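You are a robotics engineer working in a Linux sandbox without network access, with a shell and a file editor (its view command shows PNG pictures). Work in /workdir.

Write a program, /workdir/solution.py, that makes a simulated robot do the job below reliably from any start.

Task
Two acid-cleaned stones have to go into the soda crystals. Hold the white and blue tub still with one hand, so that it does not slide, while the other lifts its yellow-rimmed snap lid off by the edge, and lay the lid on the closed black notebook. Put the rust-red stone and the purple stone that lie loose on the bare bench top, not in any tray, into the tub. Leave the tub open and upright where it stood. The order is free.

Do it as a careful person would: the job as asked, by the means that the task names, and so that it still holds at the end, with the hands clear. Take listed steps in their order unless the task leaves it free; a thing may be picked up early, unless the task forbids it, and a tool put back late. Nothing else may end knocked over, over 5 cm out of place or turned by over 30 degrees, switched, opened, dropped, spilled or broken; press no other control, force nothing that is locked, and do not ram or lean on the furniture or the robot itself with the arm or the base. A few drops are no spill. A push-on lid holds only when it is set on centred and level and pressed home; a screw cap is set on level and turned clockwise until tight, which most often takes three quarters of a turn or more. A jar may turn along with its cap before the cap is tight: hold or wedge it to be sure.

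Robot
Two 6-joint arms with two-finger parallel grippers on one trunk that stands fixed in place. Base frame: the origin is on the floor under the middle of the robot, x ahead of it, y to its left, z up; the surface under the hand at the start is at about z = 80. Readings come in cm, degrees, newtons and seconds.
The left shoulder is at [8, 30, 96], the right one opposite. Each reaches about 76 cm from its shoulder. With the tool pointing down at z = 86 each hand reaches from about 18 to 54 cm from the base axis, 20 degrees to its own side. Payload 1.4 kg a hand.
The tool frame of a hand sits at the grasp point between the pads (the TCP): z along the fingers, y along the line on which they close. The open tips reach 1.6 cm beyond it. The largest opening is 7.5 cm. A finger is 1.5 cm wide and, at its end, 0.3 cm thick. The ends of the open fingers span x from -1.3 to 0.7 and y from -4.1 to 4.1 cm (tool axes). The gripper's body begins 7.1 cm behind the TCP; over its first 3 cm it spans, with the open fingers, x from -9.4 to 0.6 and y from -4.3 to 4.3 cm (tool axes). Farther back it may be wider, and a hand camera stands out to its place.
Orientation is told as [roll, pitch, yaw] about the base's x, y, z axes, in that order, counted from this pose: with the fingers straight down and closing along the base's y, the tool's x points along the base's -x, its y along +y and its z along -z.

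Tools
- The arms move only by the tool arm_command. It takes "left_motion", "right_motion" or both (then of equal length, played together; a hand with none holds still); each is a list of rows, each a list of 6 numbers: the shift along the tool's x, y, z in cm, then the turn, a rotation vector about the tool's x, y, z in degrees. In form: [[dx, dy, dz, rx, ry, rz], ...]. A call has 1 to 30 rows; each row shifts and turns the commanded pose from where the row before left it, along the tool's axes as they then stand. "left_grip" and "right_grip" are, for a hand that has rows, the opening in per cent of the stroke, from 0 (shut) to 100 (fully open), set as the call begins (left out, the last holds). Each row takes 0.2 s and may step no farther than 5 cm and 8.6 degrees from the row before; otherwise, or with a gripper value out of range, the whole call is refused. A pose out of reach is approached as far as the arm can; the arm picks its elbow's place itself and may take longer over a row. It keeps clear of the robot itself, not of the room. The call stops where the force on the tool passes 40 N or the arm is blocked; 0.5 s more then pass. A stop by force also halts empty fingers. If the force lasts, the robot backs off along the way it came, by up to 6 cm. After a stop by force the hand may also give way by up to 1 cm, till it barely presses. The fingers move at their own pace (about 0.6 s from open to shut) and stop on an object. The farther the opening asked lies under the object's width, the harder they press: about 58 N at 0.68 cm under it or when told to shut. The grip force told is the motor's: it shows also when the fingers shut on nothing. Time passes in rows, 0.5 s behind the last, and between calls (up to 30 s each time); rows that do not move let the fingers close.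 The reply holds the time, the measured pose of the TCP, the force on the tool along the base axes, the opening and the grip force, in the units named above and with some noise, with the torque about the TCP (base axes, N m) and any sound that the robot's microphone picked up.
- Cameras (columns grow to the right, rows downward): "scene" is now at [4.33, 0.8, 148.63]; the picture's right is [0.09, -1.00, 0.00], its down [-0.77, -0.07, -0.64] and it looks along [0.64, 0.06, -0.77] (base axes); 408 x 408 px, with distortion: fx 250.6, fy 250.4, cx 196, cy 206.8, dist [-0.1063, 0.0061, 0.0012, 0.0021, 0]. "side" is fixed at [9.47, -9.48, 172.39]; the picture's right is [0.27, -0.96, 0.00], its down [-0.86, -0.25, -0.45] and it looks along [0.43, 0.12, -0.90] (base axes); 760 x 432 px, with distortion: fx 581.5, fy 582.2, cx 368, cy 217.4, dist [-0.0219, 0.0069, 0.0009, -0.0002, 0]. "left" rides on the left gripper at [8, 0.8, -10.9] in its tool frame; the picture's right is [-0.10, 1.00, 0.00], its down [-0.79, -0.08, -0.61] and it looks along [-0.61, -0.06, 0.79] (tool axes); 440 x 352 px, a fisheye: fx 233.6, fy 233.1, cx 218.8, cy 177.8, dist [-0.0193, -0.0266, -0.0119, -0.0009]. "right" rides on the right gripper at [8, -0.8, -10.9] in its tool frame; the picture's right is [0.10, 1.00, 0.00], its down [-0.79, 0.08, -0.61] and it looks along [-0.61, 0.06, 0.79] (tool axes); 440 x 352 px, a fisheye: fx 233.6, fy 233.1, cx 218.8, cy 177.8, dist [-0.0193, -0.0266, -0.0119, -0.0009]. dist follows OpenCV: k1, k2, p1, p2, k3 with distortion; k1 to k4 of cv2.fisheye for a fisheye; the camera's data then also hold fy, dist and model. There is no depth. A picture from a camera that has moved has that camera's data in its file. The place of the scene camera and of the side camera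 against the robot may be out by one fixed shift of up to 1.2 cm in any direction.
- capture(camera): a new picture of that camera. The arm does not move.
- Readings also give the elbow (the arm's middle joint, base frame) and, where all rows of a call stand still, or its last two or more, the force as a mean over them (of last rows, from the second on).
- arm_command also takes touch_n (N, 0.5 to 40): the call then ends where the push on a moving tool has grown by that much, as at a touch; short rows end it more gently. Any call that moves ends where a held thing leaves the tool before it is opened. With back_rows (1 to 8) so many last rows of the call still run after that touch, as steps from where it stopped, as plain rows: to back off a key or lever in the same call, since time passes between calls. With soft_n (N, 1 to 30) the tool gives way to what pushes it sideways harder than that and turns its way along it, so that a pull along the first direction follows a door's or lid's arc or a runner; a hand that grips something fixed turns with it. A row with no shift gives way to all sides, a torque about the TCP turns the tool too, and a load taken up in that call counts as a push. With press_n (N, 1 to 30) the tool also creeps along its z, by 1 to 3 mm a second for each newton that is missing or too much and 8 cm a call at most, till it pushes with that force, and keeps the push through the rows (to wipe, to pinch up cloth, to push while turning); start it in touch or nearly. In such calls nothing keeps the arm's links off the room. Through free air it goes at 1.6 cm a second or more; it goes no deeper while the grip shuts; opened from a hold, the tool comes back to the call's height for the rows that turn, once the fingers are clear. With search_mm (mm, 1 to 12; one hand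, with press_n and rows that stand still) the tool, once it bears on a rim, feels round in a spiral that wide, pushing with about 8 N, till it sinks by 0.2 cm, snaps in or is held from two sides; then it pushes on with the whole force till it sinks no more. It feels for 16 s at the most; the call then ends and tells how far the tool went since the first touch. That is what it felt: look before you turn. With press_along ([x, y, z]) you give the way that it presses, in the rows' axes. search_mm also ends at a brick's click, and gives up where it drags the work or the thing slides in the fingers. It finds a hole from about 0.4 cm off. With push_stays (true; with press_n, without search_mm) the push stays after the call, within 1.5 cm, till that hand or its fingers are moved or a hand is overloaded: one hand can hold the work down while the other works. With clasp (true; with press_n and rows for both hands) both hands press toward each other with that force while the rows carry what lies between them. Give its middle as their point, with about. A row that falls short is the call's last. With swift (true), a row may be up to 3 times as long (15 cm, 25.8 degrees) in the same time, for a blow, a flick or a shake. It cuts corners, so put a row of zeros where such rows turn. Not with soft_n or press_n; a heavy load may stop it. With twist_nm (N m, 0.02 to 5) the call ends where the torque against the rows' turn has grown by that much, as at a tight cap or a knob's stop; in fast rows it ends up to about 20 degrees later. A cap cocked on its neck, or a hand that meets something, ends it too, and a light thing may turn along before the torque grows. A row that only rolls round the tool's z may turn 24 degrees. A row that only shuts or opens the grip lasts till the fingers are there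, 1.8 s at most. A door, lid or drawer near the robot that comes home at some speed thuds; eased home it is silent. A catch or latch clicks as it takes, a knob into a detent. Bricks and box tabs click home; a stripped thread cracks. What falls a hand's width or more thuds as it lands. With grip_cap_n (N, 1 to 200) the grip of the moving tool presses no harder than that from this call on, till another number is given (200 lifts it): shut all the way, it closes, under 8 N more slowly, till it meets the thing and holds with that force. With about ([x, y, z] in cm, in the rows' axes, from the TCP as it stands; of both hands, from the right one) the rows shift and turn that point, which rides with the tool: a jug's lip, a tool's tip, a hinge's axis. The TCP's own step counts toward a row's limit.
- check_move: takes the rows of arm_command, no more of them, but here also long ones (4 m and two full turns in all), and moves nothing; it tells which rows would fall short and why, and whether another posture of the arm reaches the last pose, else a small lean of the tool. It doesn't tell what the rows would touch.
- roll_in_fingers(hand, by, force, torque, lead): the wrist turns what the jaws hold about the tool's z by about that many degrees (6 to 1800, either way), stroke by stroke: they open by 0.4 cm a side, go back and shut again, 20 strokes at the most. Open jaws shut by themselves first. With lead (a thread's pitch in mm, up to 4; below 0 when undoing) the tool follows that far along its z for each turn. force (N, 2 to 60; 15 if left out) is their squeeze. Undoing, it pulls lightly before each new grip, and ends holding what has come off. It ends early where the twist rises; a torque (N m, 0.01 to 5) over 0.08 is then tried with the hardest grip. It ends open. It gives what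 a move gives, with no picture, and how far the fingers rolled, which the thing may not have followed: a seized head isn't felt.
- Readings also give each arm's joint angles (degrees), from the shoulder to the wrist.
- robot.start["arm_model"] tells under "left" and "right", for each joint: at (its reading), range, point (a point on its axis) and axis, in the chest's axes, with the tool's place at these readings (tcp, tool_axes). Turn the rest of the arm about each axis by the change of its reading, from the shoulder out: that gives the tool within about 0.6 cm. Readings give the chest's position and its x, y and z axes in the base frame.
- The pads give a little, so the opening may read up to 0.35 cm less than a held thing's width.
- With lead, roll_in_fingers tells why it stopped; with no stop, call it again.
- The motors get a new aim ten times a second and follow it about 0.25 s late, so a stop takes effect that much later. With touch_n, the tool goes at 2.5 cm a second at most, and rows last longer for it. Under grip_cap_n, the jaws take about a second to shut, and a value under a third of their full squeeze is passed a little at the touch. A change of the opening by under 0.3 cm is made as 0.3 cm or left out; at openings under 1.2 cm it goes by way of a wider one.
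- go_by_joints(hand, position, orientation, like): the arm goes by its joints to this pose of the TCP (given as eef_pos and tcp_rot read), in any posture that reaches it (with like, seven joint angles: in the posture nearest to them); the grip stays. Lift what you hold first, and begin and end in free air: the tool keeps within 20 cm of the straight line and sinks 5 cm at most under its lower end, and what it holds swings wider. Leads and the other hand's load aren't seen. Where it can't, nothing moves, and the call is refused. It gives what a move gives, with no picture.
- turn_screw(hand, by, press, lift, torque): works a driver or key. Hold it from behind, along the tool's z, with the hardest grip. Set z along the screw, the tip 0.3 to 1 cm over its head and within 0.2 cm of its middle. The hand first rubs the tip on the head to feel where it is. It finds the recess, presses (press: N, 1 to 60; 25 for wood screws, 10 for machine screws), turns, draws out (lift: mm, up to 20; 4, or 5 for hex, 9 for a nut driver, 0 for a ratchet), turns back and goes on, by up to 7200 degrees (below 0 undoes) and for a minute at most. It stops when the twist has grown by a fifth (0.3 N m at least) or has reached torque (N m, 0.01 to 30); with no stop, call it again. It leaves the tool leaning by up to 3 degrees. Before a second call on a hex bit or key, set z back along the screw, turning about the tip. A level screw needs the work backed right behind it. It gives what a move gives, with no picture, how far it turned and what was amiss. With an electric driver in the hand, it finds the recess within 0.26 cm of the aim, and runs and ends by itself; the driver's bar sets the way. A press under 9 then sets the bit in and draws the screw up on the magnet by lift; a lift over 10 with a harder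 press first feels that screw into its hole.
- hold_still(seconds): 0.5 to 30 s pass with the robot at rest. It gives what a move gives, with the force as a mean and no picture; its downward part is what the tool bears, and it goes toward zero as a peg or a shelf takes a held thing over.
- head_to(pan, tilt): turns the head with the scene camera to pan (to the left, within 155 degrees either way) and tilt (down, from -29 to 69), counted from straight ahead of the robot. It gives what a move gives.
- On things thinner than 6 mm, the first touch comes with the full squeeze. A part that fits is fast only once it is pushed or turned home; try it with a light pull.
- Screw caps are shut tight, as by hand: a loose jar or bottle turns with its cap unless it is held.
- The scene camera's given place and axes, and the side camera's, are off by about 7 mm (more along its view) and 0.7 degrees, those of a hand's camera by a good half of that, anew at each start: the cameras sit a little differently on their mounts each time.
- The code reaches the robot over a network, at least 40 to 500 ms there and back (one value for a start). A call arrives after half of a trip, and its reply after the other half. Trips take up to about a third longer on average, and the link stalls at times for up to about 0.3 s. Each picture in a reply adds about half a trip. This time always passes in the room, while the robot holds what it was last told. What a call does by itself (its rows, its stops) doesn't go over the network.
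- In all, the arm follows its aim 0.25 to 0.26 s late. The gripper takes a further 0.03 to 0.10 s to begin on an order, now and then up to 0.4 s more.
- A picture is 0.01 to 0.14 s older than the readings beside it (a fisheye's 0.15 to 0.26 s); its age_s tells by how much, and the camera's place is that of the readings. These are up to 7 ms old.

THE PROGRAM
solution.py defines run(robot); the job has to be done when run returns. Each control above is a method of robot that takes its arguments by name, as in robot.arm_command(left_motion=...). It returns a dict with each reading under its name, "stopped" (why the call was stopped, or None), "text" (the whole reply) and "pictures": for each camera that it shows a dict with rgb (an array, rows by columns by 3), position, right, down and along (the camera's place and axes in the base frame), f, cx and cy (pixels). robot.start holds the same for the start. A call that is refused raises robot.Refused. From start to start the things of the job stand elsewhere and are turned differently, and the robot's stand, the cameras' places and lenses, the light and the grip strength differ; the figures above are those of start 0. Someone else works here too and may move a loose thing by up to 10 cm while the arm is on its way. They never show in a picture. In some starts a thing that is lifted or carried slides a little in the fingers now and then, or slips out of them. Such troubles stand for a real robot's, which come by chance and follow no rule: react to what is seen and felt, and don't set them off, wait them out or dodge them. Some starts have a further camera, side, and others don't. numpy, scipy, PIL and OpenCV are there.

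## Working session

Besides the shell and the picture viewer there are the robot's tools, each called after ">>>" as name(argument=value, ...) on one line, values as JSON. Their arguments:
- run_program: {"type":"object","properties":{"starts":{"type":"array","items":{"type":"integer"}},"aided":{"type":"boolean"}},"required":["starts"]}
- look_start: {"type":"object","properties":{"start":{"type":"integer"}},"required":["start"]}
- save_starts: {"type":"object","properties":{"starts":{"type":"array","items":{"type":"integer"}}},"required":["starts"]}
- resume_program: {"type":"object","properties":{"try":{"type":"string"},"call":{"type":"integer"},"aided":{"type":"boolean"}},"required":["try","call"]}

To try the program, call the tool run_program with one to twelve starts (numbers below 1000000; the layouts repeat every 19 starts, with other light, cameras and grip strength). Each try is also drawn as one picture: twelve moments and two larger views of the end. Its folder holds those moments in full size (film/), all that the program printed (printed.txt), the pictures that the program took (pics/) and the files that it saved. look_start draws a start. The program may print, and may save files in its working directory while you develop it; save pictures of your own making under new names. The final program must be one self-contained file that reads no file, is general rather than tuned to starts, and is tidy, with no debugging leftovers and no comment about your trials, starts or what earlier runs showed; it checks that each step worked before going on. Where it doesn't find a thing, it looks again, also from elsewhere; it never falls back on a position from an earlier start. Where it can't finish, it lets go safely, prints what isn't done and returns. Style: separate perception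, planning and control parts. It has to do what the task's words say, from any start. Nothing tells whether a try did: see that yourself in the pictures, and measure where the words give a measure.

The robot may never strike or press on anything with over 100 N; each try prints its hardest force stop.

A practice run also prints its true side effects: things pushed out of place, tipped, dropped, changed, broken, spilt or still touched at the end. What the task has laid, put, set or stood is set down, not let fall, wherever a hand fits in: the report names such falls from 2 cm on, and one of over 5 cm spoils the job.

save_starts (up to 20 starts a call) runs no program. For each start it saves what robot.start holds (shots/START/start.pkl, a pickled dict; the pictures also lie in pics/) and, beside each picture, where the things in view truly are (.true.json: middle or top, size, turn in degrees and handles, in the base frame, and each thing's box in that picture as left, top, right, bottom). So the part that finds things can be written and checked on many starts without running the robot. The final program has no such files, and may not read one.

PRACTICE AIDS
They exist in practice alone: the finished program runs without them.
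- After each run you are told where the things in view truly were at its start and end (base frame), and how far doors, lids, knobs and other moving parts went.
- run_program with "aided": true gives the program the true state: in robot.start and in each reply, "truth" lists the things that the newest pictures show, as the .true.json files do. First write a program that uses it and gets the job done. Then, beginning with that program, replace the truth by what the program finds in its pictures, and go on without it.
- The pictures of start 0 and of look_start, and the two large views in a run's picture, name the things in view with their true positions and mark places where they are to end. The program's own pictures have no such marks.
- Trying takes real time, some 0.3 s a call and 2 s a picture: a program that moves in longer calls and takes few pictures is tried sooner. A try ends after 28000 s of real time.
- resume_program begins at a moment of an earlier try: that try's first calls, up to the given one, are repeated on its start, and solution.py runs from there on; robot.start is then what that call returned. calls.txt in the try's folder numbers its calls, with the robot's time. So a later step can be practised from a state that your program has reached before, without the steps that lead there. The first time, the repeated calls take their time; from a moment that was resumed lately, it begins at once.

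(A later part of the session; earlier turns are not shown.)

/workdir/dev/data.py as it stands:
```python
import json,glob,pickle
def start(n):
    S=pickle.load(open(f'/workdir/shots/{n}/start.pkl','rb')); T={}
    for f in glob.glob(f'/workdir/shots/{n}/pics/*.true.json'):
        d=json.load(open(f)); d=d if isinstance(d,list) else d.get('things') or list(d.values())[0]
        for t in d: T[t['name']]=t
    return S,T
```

```bash
cd /workdir && cat src/j_job.py
```

```text
Option = namedtuple("Option", "merit stone arm grasp obstacles direct")


class Job:
    """The steps of the job, and what is known to be done."""

    ROUNDS, PRIES = 20, 10
    HEAD_POSES = ((5, 52), (20, 46), (-10, 58))

    def __init__(self, robot):
        self.link = Link(robot)
        self.left, self.right = self.arms = Arm(self.link, "left"), Arm(self.link, "right")
        self.scene, self.scene_error = None, np.zeros(3)
        self.lid_loose, self.pried, self.pinch_depth = False, [], 0.4
        self.stowed = set()
        self.origin, self.tried, self.doubted, self.lost_over_tub = None, [], [], set()

    def undone(self):
        lid = [] if self.scene and lid_on_notebook(self.scene) else ["the lid isn't on the notebook"]
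        return lid + [f"the {kind} isn't in the tub" for kind in STONES if kind not in self.stowed]

    def work(self):
        """Look and take the next step, till nothing is left to do."""
        for _ in range(self.ROUNDS):
            try:
                self.prepare()
                self.survey()
                if not self.undone():
                    return
                self.next_step()
            except Trouble as trouble:
                print(f"Looking again, as {trouble}.")
                #D D('TROUBLE',trouble)

    def leave(self):
        """Set down what a hand still holds, and take both hands clear."""
        for arm, step in product(self.arms, (self.unload, Arm.retire)):
            try:
                step(arm)
            except Trouble as trouble:
                print(f"On leaving, {trouble}.")

    def unload(self, arm):
        if arm.load == "lid":
            self.lay_lid(insist=False)
        elif arm.load:
            self.put_down(arm, *self.origin)

    def next_step(self):
        holder = next((arm for arm in self.arms if arm.load), None)
        if holder and holder.load == "lid":
            self.lay_lid()
        elif holder:
            self.put_in(holder)
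        elif self.scene.covered:
            self.open_tub()
        elif len(self.stowed) < len(STONES):
            self.move_stone()
        else:
            raise Trouble("the lid lies off the notebook")

    def prepare(self):
        """Take the hands clear, and learn how their cameras sit."""
        for arm in self.arms:
            arm.retire()
            arm.check_load()
            arm.calibrate()

    def survey(self):
        """Read the bench from the head camera."""
        for pan, tilt in self.HEAD_POSES:
            self.link.call("head_to", pan=pan, tilt=tilt)
            try:
                self.scene = read_scene(View(self.link.picture("scene"), self.scene_error), self.scene and self.scene.foot)
            except Trouble as trouble:
                missed = trouble
                #D D('missed',trouble)
            else:
                #D scene=self.scene; D('scene',LAST['share'],'foot',scene.foot[:2],'nb',scene.notebook.p[:2],'lid',scene.lid,*[f'{s.kind[:4]} {s.place[:2]} {s.score:.2f}' for s in scene.stones if s.kind])
                return
        raise missed

    # ---- the lid

    @property
    def lid_state(self):
        return "ajar" if self.lid_loose else "shut"

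    def brace(self, brace, tub):
        """Set the right hand's open fingers round the tub."""
        tub = self.right.servo(self.lid_state, tub, brace_pose(*brace, 4.0), 1.5)
        for _ in range(3):
            for gap in (1.2, 0.1):
                goal = brace_pose(*brace, gap)
                tub = self.right.servo(self.lid_state, tub, goal, 0.3 * (1 + gap))
            if np.linalg.norm(within(tub, self.right.pose).p - goal.p) < 0.7:
                return tub
        raise Trouble("the right hand doesn't come to rest at the tub")

    def clamp_holds(self, clamp, thumb, tub):
        """Raise the clamp's force in stages, as long as the tub stands straight between the hands."""
        force = CLAMP_FORCES[min(len(self.pried), len(CLAMP_FORCES) - 1)]
        #D D('force',force)
        clamp.press(0.25 * force)
        for share in (0.55, 1.0):
            clamp.press(share * force)
            clamped = self.left.spot_tub("shut", tub)
            #D clamped and THUMB(self,clamped)
            if (clamped is None or lean_between(clamped, tub) > 3.5
                    or not thumb_seated(thumb, within(clamped, self.left.pose), self.left.opening)):
                return False
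        return True

    def spread_thumb(self):
        """Open the left fingers bit by bit, the lower one staying where it is, till the lid pops."""
        opening, upward = 0.06, np.sign(self.left.pose.R[2, 1])
        for wider in (0.6, 1.05, 1.45, 1.8, 2.15, 2.5):
            self.left.play([[0.0, float(upward * (wider - opening) / 4), 0.0, 0.0, 0.0, 0.0]] * 2 + [STILL] * 3, wider)
            opening = wider
            if "pop" in self.link.sounds:
                break
        #D D('pried',self.link.sounds,opening)

    def pry(self, plan, tub):
        """Clamp the tub between the hands and push the lid's edge up."""
        left, outward = self.left, heading(plan.thumb.phi)
        for gap, tolerance in ((3.0, 1.5), (1.0, 0.3), (0.05, 0.3)):
            tub = left.servo("shut", tub, thumb_pose(*plan.thumb, gap), tolerance, opening=0.15)
        clamp = Clamp(left, self.right, -tub.R @ outward, heading(plan.brace.azimuth))
        self.link.sounds = ""
        try:
            if self.clamp_holds(clamp, plan.thumb, tub):
                self.spread_thumb()
                #D "pop" in self.link.sounds or THUMB(self,left.see_tub('ajar',tub))
        finally:
            self.pried.append(plan)
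            clamp.press(5.0)
            clamp.press(-1.0)
            self.lid_loose = "pop" in self.link.sounds
            left.shift(2 * outward)
        return left.see_tub(self.lid_state, tub)

    def lift_lid(self, pinch, tub, braced):
        """Pinch the loosened lid by its edge and lift it off."""
        left, outward = self.left, heading(pinch.phi)
        for radius, tolerance in ((7.2, 0.4), (5.55, 0.3)):
            tub = left.servo("ajar", tub, pinch_pose(*pinch, radius, 11.1), tolerance, opening=2.6)
        left.shift(-self.pinch_depth * outward, SLOW)
        left.take("lid")
        #D D('pinched',left.opening)
        left.shift(3.5 * UP, SLOW)
        if left.opening < THINNEST["lid"]:
            self.pinch_depth = min(self.pinch_depth + 0.4, 1.6)
        elif not self.right.sees_standing("ajar", braced):
            self.lid_loose = False
            left.shift(-3.5 * UP, SLOW)
            left.let_go(2.6)
            raise Trouble("the tub rises with its lid")
        left.shift(2.5 * UP + 3 * outward, SLOW)
        #D self.link.picture('left'); D('lifted',left.opening)
        left.check_load()

    def lay_lid(self, offset=0.0, insist=True):
        """Lay the lid on the notebook, which the left hand expects at offset from where the head saw it."""
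        left = self.left
        azimuth = plan_lay(left.kinematics, self.scene.notebook, self.scene.clutter)
        notebook = moved(self.scene.notebook, offset)
        left.swing(moved(lay_pose(azimuth, 18), notebook.p), CAREFUL)
        for height in (13, 9):
            left.line(placed(levelled(notebook), lay_pose(azimuth, height)))
            view, hidden = left.look()
            seen = fit_notebook(view, notebook, 8, hidden)
            #D D('notebook',LAST['share'],azimuth,*([] if seen is None else [seen.p,np.degrees(seen.R[:2,2])]),left.opening)
            if seen is None and height == 13 and insist:
                raise Trouble("the notebook isn't where it was seen")
            notebook = seen or notebook
        left.line(placed(levelled(notebook), lay_pose(azimuth, 5.8)), SLOW)
        left.let_go(2.2)
        left.line(placed(levelled(notebook), lay_pose(azimuth, 2.3)), SLOW)
        #D self.link.picture('left'); D('low')
        left.shift(-3.5 * heading(azimuth), SLOW)

    def open_tub(self):
        left, right, foot = self.left, self.right, self.scene.foot
        obstacles = shifted(np.vstack([self.scene.clutter] + [stone_cylinder(stone) for stone in self.scene.stones]), -foot)
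        plan = plan_opening(left.kinematics, right.kinematics, foot, foot, obstacles, self.pried)
        right.swing(moved(brace_lookout(plan.brace), foot), opening=FULL_OPENING)
        left.swing(moved(thumb_lookout(plan.thumb), foot), opening=0.15)
        tub, braced = (arm.see_tub(self.lid_state, upright(foot), 5.5) for arm in self.arms)
        while True:
            if len(self.pried) >= self.PRIES:
                raise Stuck("the lid doesn't come loose")
            plan = plan_opening(left.kinematics, right.kinematics, tub.p, braced.p, obstacles, self.pried)
            #D D(plan)
            braced = self.brace(plan.brace, braced)
            if not self.lid_loose:
                tub = self.pry(plan, tub)
            if self.lid_loose:
                break
        self.lift_lid(plan.pinch, tub, braced)
        self.lay_lid((tub.p - foot) * [1, 1, 0])
        self.prepare()
        self.survey()
        self.scene_error = self.scene_error + ((tub.p + braced.p) / 2 - self.scene.foot) * [1, 1, 0]

    # ---- the stones

    def see_stone(self, arm, stone, reach, surely):
        """The picture, and the sighting in it that matches stone; unless surely, it may seem of neither kind."""
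        view, hidden = arm.look()
        stones = stones_close_by(view, hidden, stone.place, reach)
        #D D(arm.side,'near',stone.place,*[f'{str(s.kind)[:4]} {s.place[:2]}' for s in stones])
        for kind in (stone.kind, DIM) if surely else (stone.kind, DIM, None):
            alike = [other for other in stones if other.kind == kind]
            if alike:
                return view, min(alike, key=lambda other: flat_distance(other.place, stone.place))
        raise Trouble(f"the {stone.kind} isn't where it was seen")

    def other(self, arm):
        return self.left if arm is self.right else self.right

    def approach(self, arm, stone, grasp, obstacles):
        """Close in on a stone, looking twice; the grasp, the last picture and the stone's place in it."""
        try:
            arm.swing(stone_lookouts(stone.place, grasp.R)[0], opening=grasp.opening)
            first = self.see_stone(arm, stone, 5.5, surely=False)[1]
            # The stone may have been moved, or this arm's readings may place everything a little aside.
            obstacles = np.vstack([obstacles, shifted(obstacles, first.place - stone.place)])
            grasp = plan_grasp(arm.kinematics, first.place, obstacles, self.tried) or grasp
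            #D D('  regrasp',AD(grasp.R),grasp.opening,grasp.merit)
            for pose in stone_lookouts(first.place, grasp.R):
                arm.line(pose, opening=grasp.opening)
            view, second = self.see_stone(arm, first._replace(kind=stone.kind), 3.5, surely=first.kind is None)
        except Trouble:
            self.doubted.append(stone.place)
            raise
        finally:
            self.tried.append(grasp.R)
        return grasp, view, second.place

    def pick(self, arm, stone, grasp, obstacles):
        """Take a stone off the bench; the result is how far the arm's readings place it from the sighting."""
        self.other(arm).retire()
        grasp, view, place = self.approach(arm, stone, grasp, obstacles)
        arm.line(moved(grasp_pose(place, grasp.R), 2.4 * UP))
        bench = arm.touch_down(5.5)
        place = place_after_touch(view.p, place, bench)
        arm.line(moved(grasp_pose(place, grasp.R), 0.5 * UP), SLOW)
        arm.settle(grasp_pose(place, grasp.R))
        #D self.link.picture(arm.side); D('at stone',arm.pose.p-grasp_pose(place, grasp.R).p)
        arm.take(stone.kind)
        self.origin = Pose(place, grasp.R)
        #D held = arm.opening
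        arm.shift(3 * UP, SLOW)
        #D self.link.picture(arm.side); D('held',held,arm.opening)
        arm.check_load()
        self.tried = []
        for pose in stone_lookouts(place, grasp.R)[::-1]:
            arm.line(pose)
        return place - stone.place

    def put_in(self, arm):
        kind, release = arm.load, plan_release(arm.kinematics, self.scene.foot, arm.opening)
        if release is None:
            self.put_down(arm, *self.origin)
            raise Trouble(f"the {arm.side} hand can't get into the tub")
        arm.swing(moved(tub_lookout(release.pose.R), self.scene.foot), 2.2)
        tub = arm.see_tub("open", upright(self.scene.foot), 5.5)
        release = plan_release(arm.kinematics, tub.p, arm.opening) or release
        #D D('release',release.height,release.pose.p,AD(release.pose.R))
        above = over_rim(release.pose)
        self.lost_over_tub.add(kind)
        tub = arm.servo("open", tub, above, 0.4)
        #D HELD(arm,tub,kind)
        arm.line(placed(tub, release.pose), SLOW)
        #D t=arm.spot_tub('open',tub); t and D('in',within(t,arm.pose).p-release.pose.p,arm.opening)
        width = arm.opening
        arm.let_go(width + RELEASE_GAP)
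        self.stowed.add(kind)
        #D D('opened',arm.opening-width)
        arm.grip(width + 0.3)  # spread fingers can wedge in the rim and take the tub along
        arm.line(placed(tub, above), SLOW)
        if not arm.sees_standing("open", tub):
            #D D('TUB CAME ALONG')
            arm.line(placed(tub, release.pose), SLOW)
            arm.grip(width - 0.7)
            arm.line(placed(tub, above), SLOW)
        #D D('out')

    def put_down(self, arm, place, R):
        arm.swing(stone_lookouts(place, R)[0], 2.2)
        arm.line(moved(grasp_pose(place, R), 2.5 * UP))
        arm.touch_down(6.0)
        arm.let_go(FULL_OPENING)

    def options(self, sightings):
        """The ways to take the stones that are still to be moved, the best first."""
        def belief(stone):
            return stone.score - 0.15 * sum(flat_distance(place, stone.place) < 2.5 for place in self.doubted)

        scene, options = self.scene, []
        releases = {arm: plan_release(arm.kinematics, scene.foot, 3.8) for arm in self.arms}
        heights = {arm: release.height if release else np.inf for arm, release in releases.items()}
        likeliest = {stone.kind: stone for stone in sorted(sightings, key=belief)}
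        for stone, arm in product(likeliest.values(), self.arms):
            if stone.kind in set(STONES) - self.stowed and belief(stone) > 0.5:
                others = [stone_cylinder(other) for other in scene.stones if flat_distance(other.place, stone.place) > 4]
                clutter = np.vstack([scene.clutter, notebook_cylinders(scene.notebook)])
                obstacles = np.vstack([clutter[flat_distance(clutter, stone.place) > 3.2],
                                       cylinder(scene.foot, TUB_RIM_R, TUB_HEIGHT)] + others)
                grasp = plan_grasp(arm.kinematics, stone.place, obstacles, self.tried)
                direct = heights[arm] <= max(HIGHEST_RELEASE, heights[self.other(arm)] + 1)
                if grasp:
                    merit = 15 * min(belief(stone), 0.85) + grasp.merit - (min(heights[arm], 9) if direct else 11)
                    options.append(Option(merit, stone, arm, grasp, obstacles, direct))
        return sorted(options, key=lambda option: -option.merit)

    def search(self):
        """Seek with the hands' cameras what the head camera doesn't show."""
        for arm, spot, pose in search_lookouts(self.arms, self.scene.foot):
            self.other(arm).retire()
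            arm.swing(pose, opening=FULL_OPENING)
            stones = stones_round(*arm.look(), spot, 15)
            #D D(arm.side,'near',spot,*[f'{str(s.kind)[:4]} {s.place[:2]} {s.score:.2f}' for s in stones])
            options = self.options(stones)
            if options:
                return options
        return []

    def move_stone(self):
        options = self.options(self.scene.stones) or self.search()
        if not options:
            self.stowed |= self.lost_over_tub
            self.doubted = []
            raise Trouble("no stone is found on the bench")
        _, stone, arm, grasp, obstacles, direct = options[0]
        self.lost_over_tub.discard(stone.kind)
        #D D('pick',stone.kind,arm.side,AD(grasp.R),grasp.opening,grasp.merit,'direct' if direct else 'relay')
        if direct:
            self.pick(arm, stone, grasp, obstacles)
            self.put_in(arm)
        else:
            place, R = plan_handover(arm.kinematics, self.other(arm).kinematics, stone.place, obstacles, self.scene.front)
            #D D('handover',place,AD(R))
            self.put_down(arm, place + self.pick(arm, stone, grasp, obstacles), R)


def run(robot):
    job = Job(robot)
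    #D job.ROUNDS=10
    try:
        job.work()
    except Stuck as stuck:
        print(f"Giving up, as {stuck}.")
    job.leave()
    print("Not done: " + "; ".join(job.undone()) + "." if job.undone() else "Done.")
```

View /workdir/runs/049_start142/film.png

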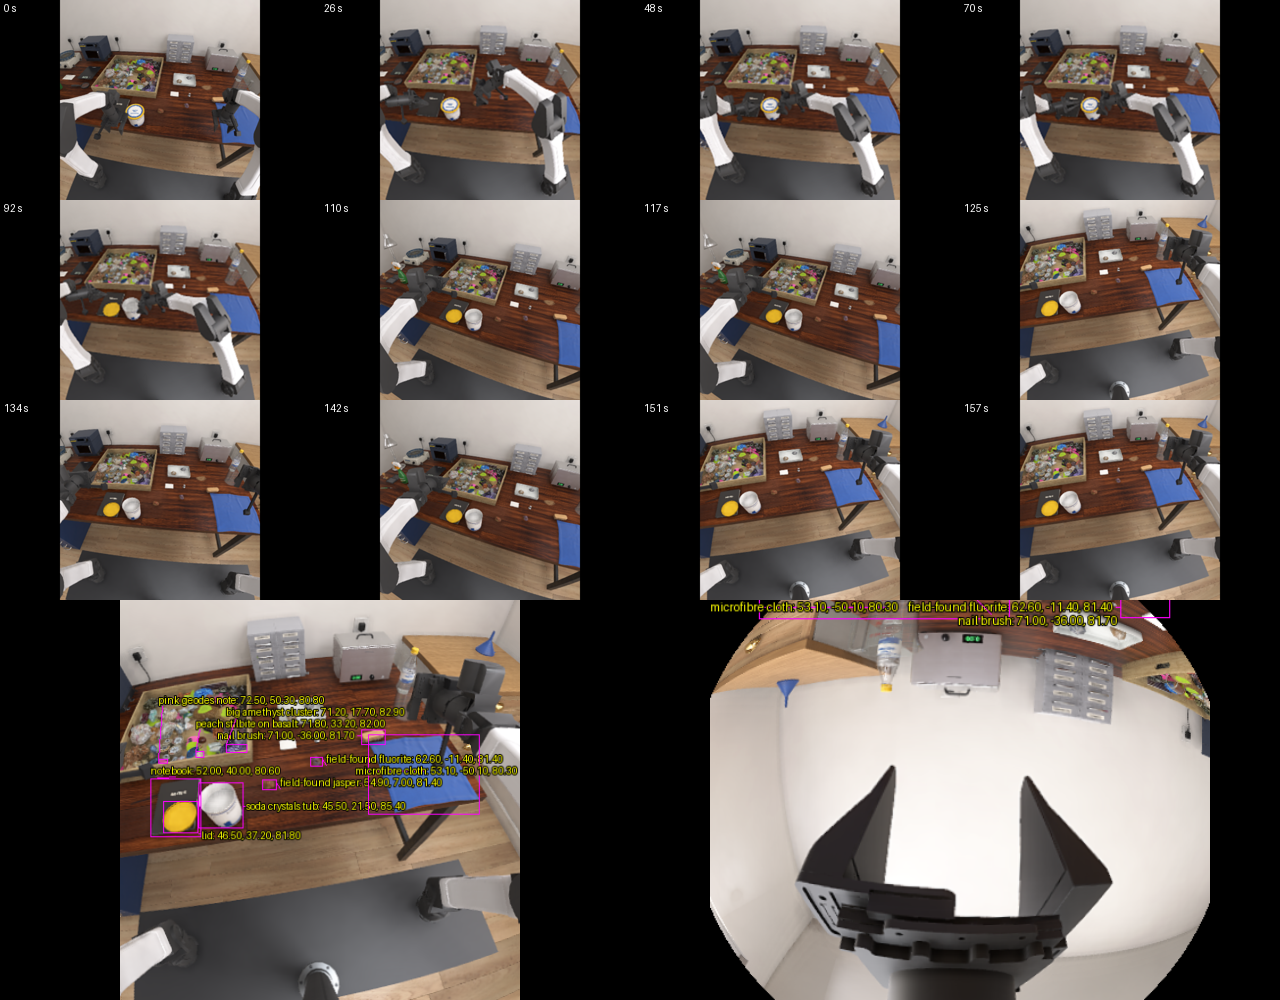

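```bash
cd /workdir && cat src/c_bench.py; grep -n "" runs/049_start142/calls.txt | sed -n 95,125p | cut -c1-220
```

```text
def hull_mask(view, points, grow=0):
    """The pixels that the convex body spanned by points covers."""
    mask = np.zeros(view.rgb.shape[:2], np.uint8)
    pixels = view.project(points)
    pixels = pixels[pixels[:, 0] != -99.0]
    if len(pixels) >= 3:
        hull = cv2.convexHull(np.round(pixels).astype(np.int32))
        cv2.fillConvexPoly(mask, hull, 1)
        cv2.polylines(mask, [hull], True, 1, 2 * grow + 1)
    return mask > 0


def circle(radius, height=0.0, count=36):
    return radius * heading(np.linspace(0, 360, count, endpoint=False)) + UP * height


def finger_mask(view, tool, opening, load=None):
    """The pixels of a hand's camera that its own gripper covers, and the load spanned by points in tool axes."""
    parts = [[(x, y, z) for x in (-9.4, 0.8) for y in (-5.5, 0, 5.5) for z in (-6.3, -8)]]
    for side in (-1, 1):
        outline = [(0.7, 0.35, 1.6), (-0.9, 0.35, 1.6), (0.7, 2.5, -5.0), (-6.3, 0.5, -4.0), (-9.0, 0.5, -6.3), (0.7, 2.5, -6.5)]
        parts.append([(x, side * (opening / 2 + y), z) for x, thick, z in outline for y in (0, thick)])
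    if load is not None:
        parts.append(load)
    return np.any([hull_mask(view, tool.p + np.array(part) @ tool.R.T, 3) for part in parts], axis=0)


def tub_mask(view, foot, grow=0.0):
    return hull_mask(view, foot + np.vstack([circle(TUB_FOOT_R + grow), circle(LID_R + grow, LID_TOP)]), 1)


def camera_error(view, tool, opening):
    """How far a hand's camera sits from where it is said to, in tool axes, from its two fingertips."""
    tips = tool.p + np.array([(0.5, side * (opening / 2 + 0.15), 1.6) for side in (-1, 1)]) @ tool.R.T
    zoom, reach, found = 4, 30, []
    offsets = np.arange(-reach, reach, 1 / zoom)
    window = np.stack(np.meshgrid(offsets, offsets), -1)
    for expected in view.project(tips):
        grey = cv2.GaussianBlur(sample(view.rgb, expected + window).mean(-1), (0, 0), 0.5 * zoom)
        dark, light = np.percentile(grey, 2), np.median(grey[:reach])
        labels, _ = ndimage.label(grey < (dark + light) / 2)
        bottom = labels[-1][labels[-1] > 0]
        if light - dark < 40 or not len(bottom):
            return None
        rows, columns = np.nonzero(labels == np.bincount(bottom).argmax())
        if rows.min() == 0:
            return None
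        found.append(expected + [offsets[columns[rows < rows.min() + 2 * zoom]].mean(), offsets[rows.min()]])
    fit = least_squares(lambda error: (view.project(tips - tool.R @ error) - found).ravel(), np.zeros(3), diff_step=1e-3)
    return fit.x if np.linalg.norm(fit.x) < 3.0 and abs(fit.fun).max() < 1.5 else None


class TopView:
    """A picture laid onto a level plane; the grid's rows run along y and so along the wood's grain.

    Stretch takes the grid's own lengths, in which all its shapes are measured, to those on the plane."""

    def __init__(self, view, height, middle, reach, cell, hidden=None, stretch=np.eye(2)):
        grid = np.stack(np.meshgrid(*(np.arange(-r, r, cell) for r in reach), indexing="ij"), -1)
        self.cell, self.eye, self.shrink = cell, view.p, np.linalg.inv(stretch)
        self.points = np.dstack([grid @ stretch.T + middle[:2], np.full(grid.shape[:2], height)])
        pixels = view.project(self.points)
        self.valid = view.sees(pixels)
        if hidden is not None:
            self.valid &= sample(hidden.astype(np.float32), pixels) < 0.1
        self.rgb = sample(cv2.GaussianBlur(view.rgb, (0, 0), 0.6), pixels)
        logs = np.log(cv2.GaussianBlur(self.rgb, (0, 0), 1.3) + 4)
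        self.light, self.green, self.blue = logs.mean(-1), logs[..., 1] - logs[..., 0], logs[..., 2] - logs[..., 1]
        reddish = self.valid & (self.green < -0.25)
        yellowness = self.green - self.blue
        self.wood_light, wood_yellowness = np.median([self.light[reddish], yellowness[reddish]], 1) if reddish.any() else (4, 0)
        pale = self.light > self.wood_light + 0.85
        self.foreign = self.valid & (pale | (self.green > -0.12) | (yellowness > wood_yellowness + 0.24))
        self.wood = self.valid & ~self.foreign

    def distance(self, place):
        return np.linalg.norm((self.points - place)[..., :2] @ self.shrink.T, axis=-1)

    def mean_within(self, values, outer, inner=-1.0):
        """At each cell, the mean of values over a disc or a ring round it."""
        steps = np.arange(-int(outer / self.cell), int(outer / self.cell) + 1) * self.cell
        distance = np.hypot(*np.meshgrid(steps, steps))
        kernel = ((distance <= outer) & (distance > inner)).astype(np.float32)
        return cv2.filter2D(values.astype(np.float32), -1, kernel / kernel.sum(), borderType=cv2.BORDER_CONSTANT)

    def peak(self, score):
        index = np.unravel_index(score.argmax(), score.shape)
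        return self.points[index], score[index]

    def bare_round(self):
        """At each cell, the share of wood in what is seen round a stone that lay there."""
        return self.mean_within(self.wood, 5.5, 3.0) / np.maximum(self.mean_within(self.valid, 5.5, 3.0), 0.3)

    def change_along_grain(self, usable):
        """How sharply the colour changes along the rows, against what is usual; grain and sheen hardly do."""
        blur = 0.25 / self.cell
        slope = ndimage.gaussian_filter(np.log(self.rgb + 4), (blur, blur, 0), order=(0, 1, 0))
        size = np.linalg.norm(slope, axis=-1)
        scatter = np.cov(slope[usable & (size <= np.percentile(size[usable], 85))].T) + 1e-9 * np.eye(3)
        change = np.sqrt(ndimage.gaussian_filter(np.einsum("ijk,kl,ijl->ij", slope, np.linalg.inv(scatter), slope), 1.2 * blur))
        return change / (np.median(change[usable]) + 1e-9)


def work_area(view, height, hidden=None):
    return TopView(view, height, (55, 10), (28, 50), 0.25, hidden)


def find_lid(view, height):
    """The middle of the lid, lying level with its top at height; None if it isn't seen."""
    top = work_area(view, height)
    yellow = (top.blue < -0.45) & (top.green > -0.35) & (top.light > top.wood_light + 0.3)
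    pale = (top.light > top.wood_light + 0.6) & (abs(top.blue) < 0.25)
    middle, score = top.peak(top.mean_within(yellow, 5.8, 5.1) * top.mean_within(pale, 3.5))
    return middle if score > 0.35 else None


def find_notebook(view, hidden, lid):
    """The frame of the black notebook, roughly, which the loose lid may partly cover; None if it isn't seen."""
    top = work_area(view, BENCH + NOTEBOOK_TOP, hidden)
    black = top.valid & (top.green > -0.2) & (abs(top.blue) < 0.17) & (top.light < top.wood_light + 0.75)
    if lid is not None:
        black = np.where(flat_distance(top.points, lid) < LID_R + 0.8, 0.8, black)
    best, reach = (None, 0.6), int(16 / top.cell)
    offsets = np.stack(np.meshgrid(*[np.arange(-reach, reach + 1) * top.cell] * 2, indexing="ij"), -1)
    for yaw in range(0, 180, 6):
        beyond = (abs(offsets @ heading(np.array([yaw, yaw + 90]))[:, :2].T) - NOTEBOOK_HALF).max(-1)
        cover, margin = beyond < 0, (beyond > 0) & (beyond < 2)
        kernel = (cover / cover.sum() - margin / margin.sum()).astype(np.float32)
        place, score = top.peak(cv2.filter2D(black.astype(np.float32), -1, kernel, borderType=cv2.BORDER_CONSTANT))
        best = max(best, (upright(place, yaw), score), key=lambda item: item[1])
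    return best[0]


Sighting = namedtuple("Sighting", "kind place score")
DIM = "dim thing"


def stone_kind(top, place):
    """Which of the two stones lies at place; DIM if the thing is too dark to tell, None if it is neither.

    Hues are taken against the wood's round it, which neither shade nor sheen changes."""
    distance = top.distance(place)
    core, ring = top.valid & (distance < 1.8), top.wood & (distance > 3) & (distance < 6)
    if not ring.any():
        return None
    rgb = cv2.GaussianBlur(top.rgb, (0, 0), 0.3 / top.cell)
    wood, grey = np.median(rgb[ring], 0), rgb.mean(-1) + 4
    red = unit(wood - wood.mean())
    yellow, saturation = rgb @ unit(np.cross([1, 1, 1], red)) / grey, rgb @ red / grey
    low, middle, high = np.percentile(yellow[core], (15, 50, 85))
    saturation = np.median(saturation[core]) / np.median(saturation[ring])
    brightness = np.percentile(grey[core], 95) / wood.mean()
    #D LAST.setdefault('kinds',[]).append((place,np.array([low,middle,high,np.percentile(yellow[ring], 90),saturation,brightness])))
    if not 1.15 < brightness < 2.7:
        return DIM if brightness < 2 else None
    if low < (-0.055 if saturation > 0.12 else -0.1) and high > -0.17 and saturation < 0.62:
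        return "purple stone"
    if middle > 0.012 and high > max(0.025, np.percentile(yellow[ring], 90)) and 0.55 < saturation < 1.6:
        return "rust-red stone"
    return None


def stony_cells(top):
    """How surely each cell lies between two sharp ends a stone's width apart, clear of larger or paler things."""
    labels, _ = ndimage.label(top.mean_within(top.foreign, 0.5) > 0.85)
    large = np.bincount(labels.ravel())[labels] * top.cell ** 2 > 22
    other = (labels > 0) & (large | (top.light > top.wood_light + 1.0))
    usable = (top.mean_within(~top.valid, 1.0) < 0.01) & (top.mean_within(other, 1.6) < 0.01)
    if usable.sum() < 200:
        return np.zeros(usable.shape)
    ends = np.clip(top.change_along_grain(usable) - 2.1, 0, 1) * usable
    between = ndimage.grey_closing(ends, (1, int(3.4 / top.cell) | 1)) * usable
    return ndimage.grey_erosion(between, (1, int(0.8 / top.cell) | 1))


def find_stones(top):
    """Things of a stone's size that lie on the bare bench, the clearest first."""
    stony = stony_cells(top)
    score = top.mean_within(stony, 1.5) - 1.5 * top.mean_within(stony, 4.4, 3.4)
    score *= np.clip((top.bare_round() - 0.45) / 0.25, 0, 1)
    #D LAST.update(top=top,stony=stony,usable=top.valid,score=score.copy())
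    patches, _ = ndimage.label(ndimage.binary_opening(stony > 0.5, iterations=int(0.5 / top.cell)))
    sightings = []
    for _ in range(8):
        place, value = top.peak(score)
        if value < 0.55:
            break
        score[top.distance(place) < 3.8] = 0
        votes = np.bincount(patches[top.distance(place) < 1.5], minlength=2)
        patch = stony * (patches == 1 + votes[1:].argmax())
        if patch[top.distance(place) < 3.2].sum() * top.cell ** 2 < 6:
            continue
        for _ in range(3):
            weight = patch * (top.distance(place) < 3.3)
            place = np.tensordot(weight, top.points, 2) / weight.sum()
        place = place + 0.35 * unit((place - top.eye) * [1, 1, 0])  # the patch takes in the shadow at the stone's foot
        sightings.append(Sighting(stone_kind(top, place), place, value))
    return sightings


def roughness(rgb):
    """How much the colour varies in the direction in which it varies least; grain, edges and shadows hardly count."""
    logs = np.log(rgb + np.median(rgb) + 1)
    slopes = np.stack([ndimage.gaussian_filter(logs, (1.1, 1.1, 0), order=order) for order in ((1, 0, 0), (0, 1, 0))], -2)
    slopes -= ndimage.gaussian_filter(slopes, (2.5, 2.5, 0, 0))
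    size = np.linalg.norm(slopes, axis=-1)
    scatter = np.cov(slopes[size <= np.percentile(size, 60)].T)
    slopes = slopes @ np.linalg.cholesky(np.linalg.inv(scatter + (0.1 * np.trace(scatter) + 1e-12) * np.eye(3)))
    spread = ndimage.gaussian_filter(slopes @ slopes.swapaxes(-1, -2), (2, 2, 0, 0))
    return np.sqrt(np.linalg.eigvalsh(spread)[..., 0] + 1e-9)


def stone_middle(view, hidden, place):
    """The middle of the rough patch that a stone near place shows from close by; None if there is no such patch."""
    along = unit(place - view.p)
    across = unit(np.cross(along, UP))
    grid = np.stack(np.meshgrid(*[np.linspace(-5.5, 5.5, 111)] * 2, indexing="ij"), -1)
    points, near = place + grid @ [np.cross(across, along), across], np.linalg.norm(grid, axis=-1) < 2.6
    pixels = view.project(points)
    rgb = sample(cv2.GaussianBlur(view.rgb, (0, 0), 0.5), pixels)
    valid = view.sees(pixels) & (sample(hidden.astype(np.float32), pixels) < 0.1)
    wood = valid & (rgb[..., 1] < 0.78 * rgb[..., 0])
    if wood.sum() < 500:
        return None
    pale = ndimage.binary_opening(rgb.min(-1) > 2.3 * np.median(rgb[wood].mean(-1)), iterations=2)
    known = ~ndimage.binary_dilation(pale | ~valid, iterations=3)
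    blurred = ndimage.gaussian_filter(np.dstack([rgb * known[..., None], known]), (4, 4, 0))
    rough = roughness(np.where(known[..., None], rgb, blurred[..., :3] / (blurred[..., 3:] + 1e-6)))
    rough = (rough / np.median(rough[wood]) - 1) * known
    level = ndimage.median_filter(rough[::3, ::3], 7)[near[::3, ::3]].max()
    #D LAST['level']=level
    if level < 0.5:
        return None
    votes = np.where(known, np.clip(rough / level, 0, 1) - 0.5, -0.15).astype(np.float32)
    offsets, scores = grid[28:-28, 28:-28], []
    for tall, wide, skew in product((1.5, 1.8, 2.1), (1.7, 2.0, 2.3), (-0.7, 0, 0.7)):
        ellipse = (offsets @ np.linalg.inv([[tall ** 2, skew], [skew, wide ** 2]]) * offsets).sum(-1) < 1
        scores.append(cv2.filter2D(votes, -1, ellipse.astype(np.float32))[near])
    return at_height(view.p, points[near][np.max(scores, 0).argmax()], place[2])


def area_round(view, hidden, place, reach):
    """The bench round place, on a grid in which a stone at place looks round."""
    middle = np.r_[place[:2], BENCH + STONE_HEIGHT / 2]
    lean = (middle - view.p)[:2] / (view.p - middle)[2] * STONE_HEIGHT / 2 / STONE_R
    stretch = np.linalg.cholesky(np.eye(2) + np.outer(lean, lean))
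    return TopView(view, middle[2], middle, (reach + 7, reach + 10), 0.15, hidden, stretch)


def stones_round(view, hidden, place, reach):
    return [stone for stone in find_stones(area_round(view, hidden, place, reach)) if flat_distance(stone.place, place) < reach]


def stones_close_by(view, hidden, place, reach):
    """The stones within reach of place in a close picture, each at the middle of its outline."""
    top = area_round(view, hidden, place, reach)
    bare, stones = top.bare_round(), []
    for guess in [stone.place for stone in find_stones(top)] + [place]:
        middle = stone_middle(view, hidden, guess)
        if middle is not None and flat_distance(middle, place) < reach and bare.flat[top.distance(middle).argmin()] > 0.56:
            stones.append(Sighting(stone_kind(top, middle), middle, 1.0))
    return stones


def bench_front(top):
    """The x of the bench's near edge."""
    return top.points[np.argmax(top.wood.sum(1) > 0.5 * top.valid.sum(1)), 0, 0]


def find_clutter(top):
    """Upright cylinders (x, y, radius, height) round all that stands on the bench; what is large is taken as tall."""
    foreign = top.foreign & (top.points[..., 0] > bench_front(top) + 1.5)
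    solid = ndimage.binary_opening(top.mean_within(foreign, 0.8) > 0.5, iterations=2)
    labels, _ = ndimage.label(solid)
    height = np.where(np.bincount(labels.ravel())[labels] * top.cell ** 2 > 120, 8.5, 3.0)
    cylinders = np.dstack([top.points[..., :2], np.full(solid.shape, 0.5), height])
    return cylinders[::4, ::4][solid[::4, ::4]]
95:95 125.0 s head_to
96:96 125.2 s capture
97:97 127.0 s head_to
98:98 127.2 s capture
99:99 129.1 s head_to
100:100 129.3 s capture
101:101 131.4 s head_to
102:102 131.6 s capture
103:103 133.4 s head_to
104:104 133.7 s capture
105:105 135.5 s head_to
106:106 135.7 s capture
107:107 137.8 s head_to
108:108 138.0 s capture
109:109 139.8 s head_to
110:110 140.0 s capture
111:111 141.8 s head_to
112:112 142.0 s capture
113:113 144.0 s head_to
114:114 144.2 s capture
115:115 146.0 s head_to
116:116 146.2 s capture
117:117 148.0 s head_to
118:118 148.3 s capture
119:119 150.3 s head_to
120:120 150.5 s capture
121:121 152.4 s head_to
122:122 152.6 s capture
123:123 154.5 s head_to
124:124 154.7 s capture
125:125 156.8 s head_to
```

```bash
cd /workdir && cat src/h_control.py; sed -n 55,70p runs/049_start142/calls.txt | cut -c1-220; ls runs/049_start142/film; cat runs/049_start142/printed.txt | head
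```

```text
# ======================================================================================
# Control
# ======================================================================================

STILL = [0.0] * 6
FAST, CAREFUL, SLOW = 3.3, 1.5, 0.5  # cm a row
THINNEST = {"lid": 0.3, **dict.fromkeys(STONES, 1.8)}
OUTLINES = {"lid": [(x, y, z + LID_AHEAD) for x, z, _ in circle(LID_R + 1, count=12) for y in (-1, 1)],
            **dict.fromkeys(STONES, list(product((-3, 3), (-2.5, 2.5), (-1.5, 3))))}


class Link:
    """The robot with its newest readings."""

    def __init__(self, robot):
        self.robot, self.readings = robot, robot.start
        self.sounds = ""

    def call(self, control, **arguments):
        try:
            reply = getattr(self.robot, control)(**arguments)
        except self.robot.Refused as refusal:
            raise Trouble(f"{control} was refused: {refusal}") from refusal
        if "left_eef_pos" in reply:
            self.readings = reply
        self.sounds += " ".join(line for line in reply["text"].splitlines() if line.startswith("heard"))
        return reply

    def picture(self, camera):
        return self.call("capture", camera=camera)["pictures"][camera]


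class Arm:
    def __init__(self, link, side):
        self.link, self.side = link, side
        start = link.robot.start
        self.kinematics = Kinematics(start["arm_model"][side], np.array(start["chest position"]))
        self.camera_error, self.lag = np.zeros(3), np.zeros(6)
        self.load = None

    @property
    def pose(self):
        readings = self.link.readings
        R = Rotation.from_euler("xyz", readings[f"{self.side}_tcp_rot"], degrees=True).as_matrix()
        return Pose(np.array(readings[f"{self.side}_eef_pos"], float), R @ np.diag([-1.0, 1.0, -1.0]))

    @property
    def joints(self):
        return np.array(self.link.readings[f"{self.side}_joint angles"], float)[self.kinematics.used]

    @property
    def opening(self):
        return self.link.readings[f"{self.side}_gripper_width"]

    def play(self, rows, opening=None, **options):
        if opening is not None:
            options[f"{self.side}_grip"] = float(np.clip(100 * opening / FULL_OPENING, 0, 100))
        for first in range(0, len(rows), 30):
            reply = self.link.call("arm_command", **{f"{self.side}_motion": rows[first:first + 30]}, **options)
            if reply["stopped"]:
                raise Trouble(f"the {self.side} arm {reply['stopped']}")

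    def grip(self, opening, **options):
        self.play([STILL] * 5, opening, **options)

    def take(self, name):
        self.grip(0.0)
        self.load = name

    def check_load(self):
        if self.load and self.opening < THINNEST[self.load]:
            name, self.load = self.load, None
            raise Trouble(f"the {self.side} hand has lost the {name}")

    def let_go(self, opening):
        self.check_load()
        self.load = None
        self.grip(opening)

    def trace(self, path, opening=None):
        """Lead the hand along a path of poses, taking up each joint's play where it turns back."""
        arm = self.kinematics
        q = arm.refine(self.pose, self.joints, 0)[0]
        aims = [arm.leading(self.pose, q, self.lag)]
        for pose in path:
            before, q = q, arm.refine(pose, q, 0)[0]
            self.lag = np.clip(self.lag + 6 * (q - before), -arm.play(pose), arm.play(pose))
            aims += straight_path(aims[-1], arm.leading(pose, q, self.lag), 4.0)
        self.play(rows_along(aims), opening)

    def line(self, goal, pace=CAREFUL, opening=None):
        self.trace(straight_path(self.pose, goal, pace), opening)

    def shift(self, by, pace=CAREFUL, opening=None):
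        self.line(moved(self.pose, by), pace, opening)

    def swing(self, goal, pace=FAST, opening=None):
        """Go to goal by the joints; for changes of posture in free air."""
        q = self.kinematics.solve(goal, self.joints)
        if q is None:
            raise Trouble(f"the {self.side} arm can't reach {np.round(goal.p)}")
        #D low=[(P.p+hand_points(7.5)@P.R.T)[:,2].min() for P in map(self.kinematics.forward,np.linspace(self.joints,q,15))]
        #D if min(low)<min(low[0],low[-1])-1 and min(low)<95: D('SWING SAGS',np.array([low[0],min(low),low[-1]]))
        self.trace(paced_joint_path(self.kinematics, self.joints, q, pace), opening)

    def settle(self, goal, within_cm=0.25):
        """Go the last bit to goal against the joints' friction."""
        for _ in range(3):
            self.line(goal, SLOW)
            if np.linalg.norm(self.pose.p - goal.p) < within_cm:
                break

    def touch_down(self, most):
        """Lower the hand in steps till it stays behind, and ease off again; the height of its tips at the touch."""
        step, heights = 0.6, [self.pose.p[2]]
        for count in range(1, int(most / step) + 3):
            self.shift(-step * UP, SLOW)
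            heights.append(self.pose.p[2])
            if count > 1 and heights[-3] - heights[-1] < 0.25:
                tips = (self.pose.p + self.pose.R @ [0.7, 0, 1.6])[2]
                #D D('touch',tips,-np.diff(heights),np.round(self.link.readings[self.side+'_ft_force']))
                self.shift((count * step - heights[0] + heights[-1]) * UP, SLOW)
                return tips
        raise Trouble(f"the {self.side} hand doesn't find the bench")

    def withdraw(self):
        """Draw the fingers back out of whatever they are at, and rise."""
        pose = self.pose
        if pose.p[2] < BENCH + 16:
            self.shift(-4 * pose.R[:, 2])
            rise = max(BENCH + 17 - self.pose.p[2], 0)
            self.shift(rise * (UP - 0.2 * heading(azimuth_of(pose.R[:, 2]))), FAST)

    def retire(self):
        if np.linalg.norm(self.pose.p - ready_pose(self.side).p) > 5:
            self.withdraw()
            self.swing(ready_pose(self.side, -90 if self.load == "lid" else 0), CAREFUL if self.load else FAST)

    def look(self):
        """A picture from the hand at rest, and the part of it that the hand and its load cover."""
        self.play([STILL])
        self.check_load()
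        view = View(self.link.picture(self.side), self.pose.R @ self.camera_error)
        return view, finger_mask(view, self.pose, self.opening, OUTLINES.get(self.load))

    def calibrate(self):
        """Learn from the open fingertips how the camera sits, unless that is known."""
        for roll in (0, 30):
            if self.camera_error.any() or self.load:
                return
            self.swing(ready_pose(self.side, roll), opening=FULL_OPENING)
            error = camera_error(self.look()[0], self.pose, self.opening)
            #D D('camera error',self.side,error)
            if error is not None:
                self.camera_error = error

    def spot_tub(self, state, near, reach=2.4):
        """The tub's frame as this arm's readings place it; None if it isn't seen."""
        view, hidden = self.look()
        tub = find_tub(view, state, near, reach, hidden)
        #D D(self.side,state,LAST['share'],*([] if tub is None else ['foot',tub.p,'tilt',np.degrees(tub.R[:2,2]),'tcp',within(tub,self.pose).p]))
        return tub and levelled(tub)

    def see_tub(self, state, near, reach=2.4):
        tub = self.spot_tub(state, near, reach)
        if tub is None:
            raise Trouble(f"the {self.side} hand doesn't see the tub where it stood")
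        return tub

    def sees_standing(self, state, tub):
        """Whether the tub still stands as this hand saw it before."""
        now = self.spot_tub(state, tub)
        return now is not None and abs(now.p[2] - tub.p[2]) < 1.2 and lean_between(now, tub) < 7

    def servo(self, state, tub, goal, within_cm, opening=None):
        """Bring the hand to a pose in the tub's frame, looking after each move; the tub's frame as last seen."""
        for _ in range(3):
            self.line(placed(tub, goal), opening=opening)
            tub = self.see_tub(state, tub)
            if np.linalg.norm(within(tub, self.pose).p - goal.p) < within_cm:
                break
        return tub


class Clamp:
    """The two soft arms pressing the tub between them, from where they stand."""

    def __init__(self, left, right, left_push, right_push):
        self.link, self.arms = left.link, (left, right)
        self.rest = [arm.joints for arm in self.arms]
        self.aims = [arm.joints + arm.lag for arm in self.arms]
        self.pushes = (left_push, right_push - 0.1 * UP)
        self.lines = (1.5 * left.pose.R[:, 2], 5.7 * right_push)
        left.lag = right.lag = np.zeros(6)

    def press(self, force):
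        aims = [arm.kinematics.loaded(q, force * push, line)
                for arm, q, push, line in zip(self.arms, self.rest, self.pushes, self.lines)]
        motions = {f"{arm.side}_motion": rows_along(joint_path(arm.kinematics, old, new, 4)) + [STILL] * 2
                   for arm, old, new in zip(self.arms, self.aims, aims)}
        self.aims = aims
        stopped = self.link.call("arm_command", **motions)["stopped"]
        if stopped:
            raise Trouble(f"pressing the tub {stopped}")
55 70.8 s arm_command
56 71.0 s capture
57 74.0 s arm_command
58 74.9 s arm_command
59 75.2 s capture
60 76.5 s arm_command
61 77.5 s arm_command
62 77.8 s capture
63 79.0 s arm_command
64 79.9 s arm_command
65 80.1 s capture
66 81.3 s arm_command
67 83.2 s arm_command
68 85.5 s arm_command
69 86.5 s arm_command
70 86.7 s capture
00_0s.png
01_26s.png
02_48s.png
03_70s.png
04_92s.png
05_110s.png
06_117s.png
07_125s.png
08_134s.png
09_142s.png
10_151s.png
11_157s.png
Looking again, as the left arm stopped in row 6 (left hand): the held thing left the tool; the commanded pose is now the measured one.
Looking again, as the left hand has lost the lid.
Looking again, as the notebook isn't seen.
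Looking again, as the notebook isn't seen.
Looking again, as the notebook isn't seen.
Looking again, as the notebook isn't seen.
Looking again, as the notebook isn't seen.
Looking again, as the notebook isn't seen.
Looking again, as the notebook isn't seen.
Looking again, as the notebook isn't seen.
```

```bash
cd /workdir && python3 dev/multi.py 3 1.0 049:142:17 049:142:18 049:142:19 049:142:20 049:142:21 049:142:22; cat dev/multi.py | head -30; cat dev/lib.py
```

```text
# multi.py cols scale run:start:i ...
exec(open('/workdir/dev/lib.py').read())
cols,sc=int(sys.argv[1]),float(sys.argv[2]); ims=[]
for a in sys.argv[3:]:
    run,st,i,*crop=a.split(':'); C=cap(run,st,int(i)); im=u8(np.asarray(C['pic']['rgb']))
    if crop: c=list(map(int,crop[0].split(','))); im=im[c[1]:c[3],c[0]:c[2]]; im=cv2.resize(im,None,fx=440/im.shape[1],fy=440/im.shape[1],interpolation=cv2.INTER_CUBIC)
    im=cv2.resize(im,None,fx=sc,fy=sc,interpolation=cv2.INTER_CUBIC if sc>1 else cv2.INTER_AREA); cv2.putText(im,f"s{st} {i} {C['cam']}",(4,14),0,.5,(0,255,0),1); ims.append(im)
grid(ims,cols)
import glob,pickle,sys,re
LAST={}
for _f in sorted(glob.glob('/workdir/src/[a-z]_*.py')): exec(compile(re.sub(r"#D (LAST)",r"\1",open(_f).read()),_f,'exec'))
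np.set_printoptions(precision=2,suppress=True,linewidth=200)
exec(open('/workdir/dev/data.py').read())
def cap(run,st,i): return pickle.load(open(f'/workdir/runs/{run}_start{st}/cap{i:03d}.pkl','rb'))
def rpose(r,h): return Pose(np.array(r[h+'_eef_pos']),Rotation.from_euler('xyz',r[h+'_tcp_rot'],degrees=True).as_matrix()@np.diag([-1.,1,-1]))
def u8(x): x=np.clip(x,0,255).astype(np.uint8); return cv2.cvtColor(x,cv2.COLOR_GRAY2BGR) if x.ndim==2 else x[...,::-1].copy()
def grid(ims,n):
    h=max(i.shape[0] for i in ims); w=max(i.shape[1] for i in ims)
    ims=[np.pad(i,((0,h-i.shape[0]),(0,w-i.shape[1]),(0,0))) for i in ims]; ims+=[ims[0]*0]*(-len(ims)%n)
    cv2.imwrite('/workdir/v/a.png',np.vstack([np.hstack(ims[i:i+n]) for i in range(0,len(ims),n)]))
def AD(R): return f'az{azimuth_of(R[:,2]):.0f}/dip{np.degrees(-np.arcsin(R[2,2])):.0f}'
```

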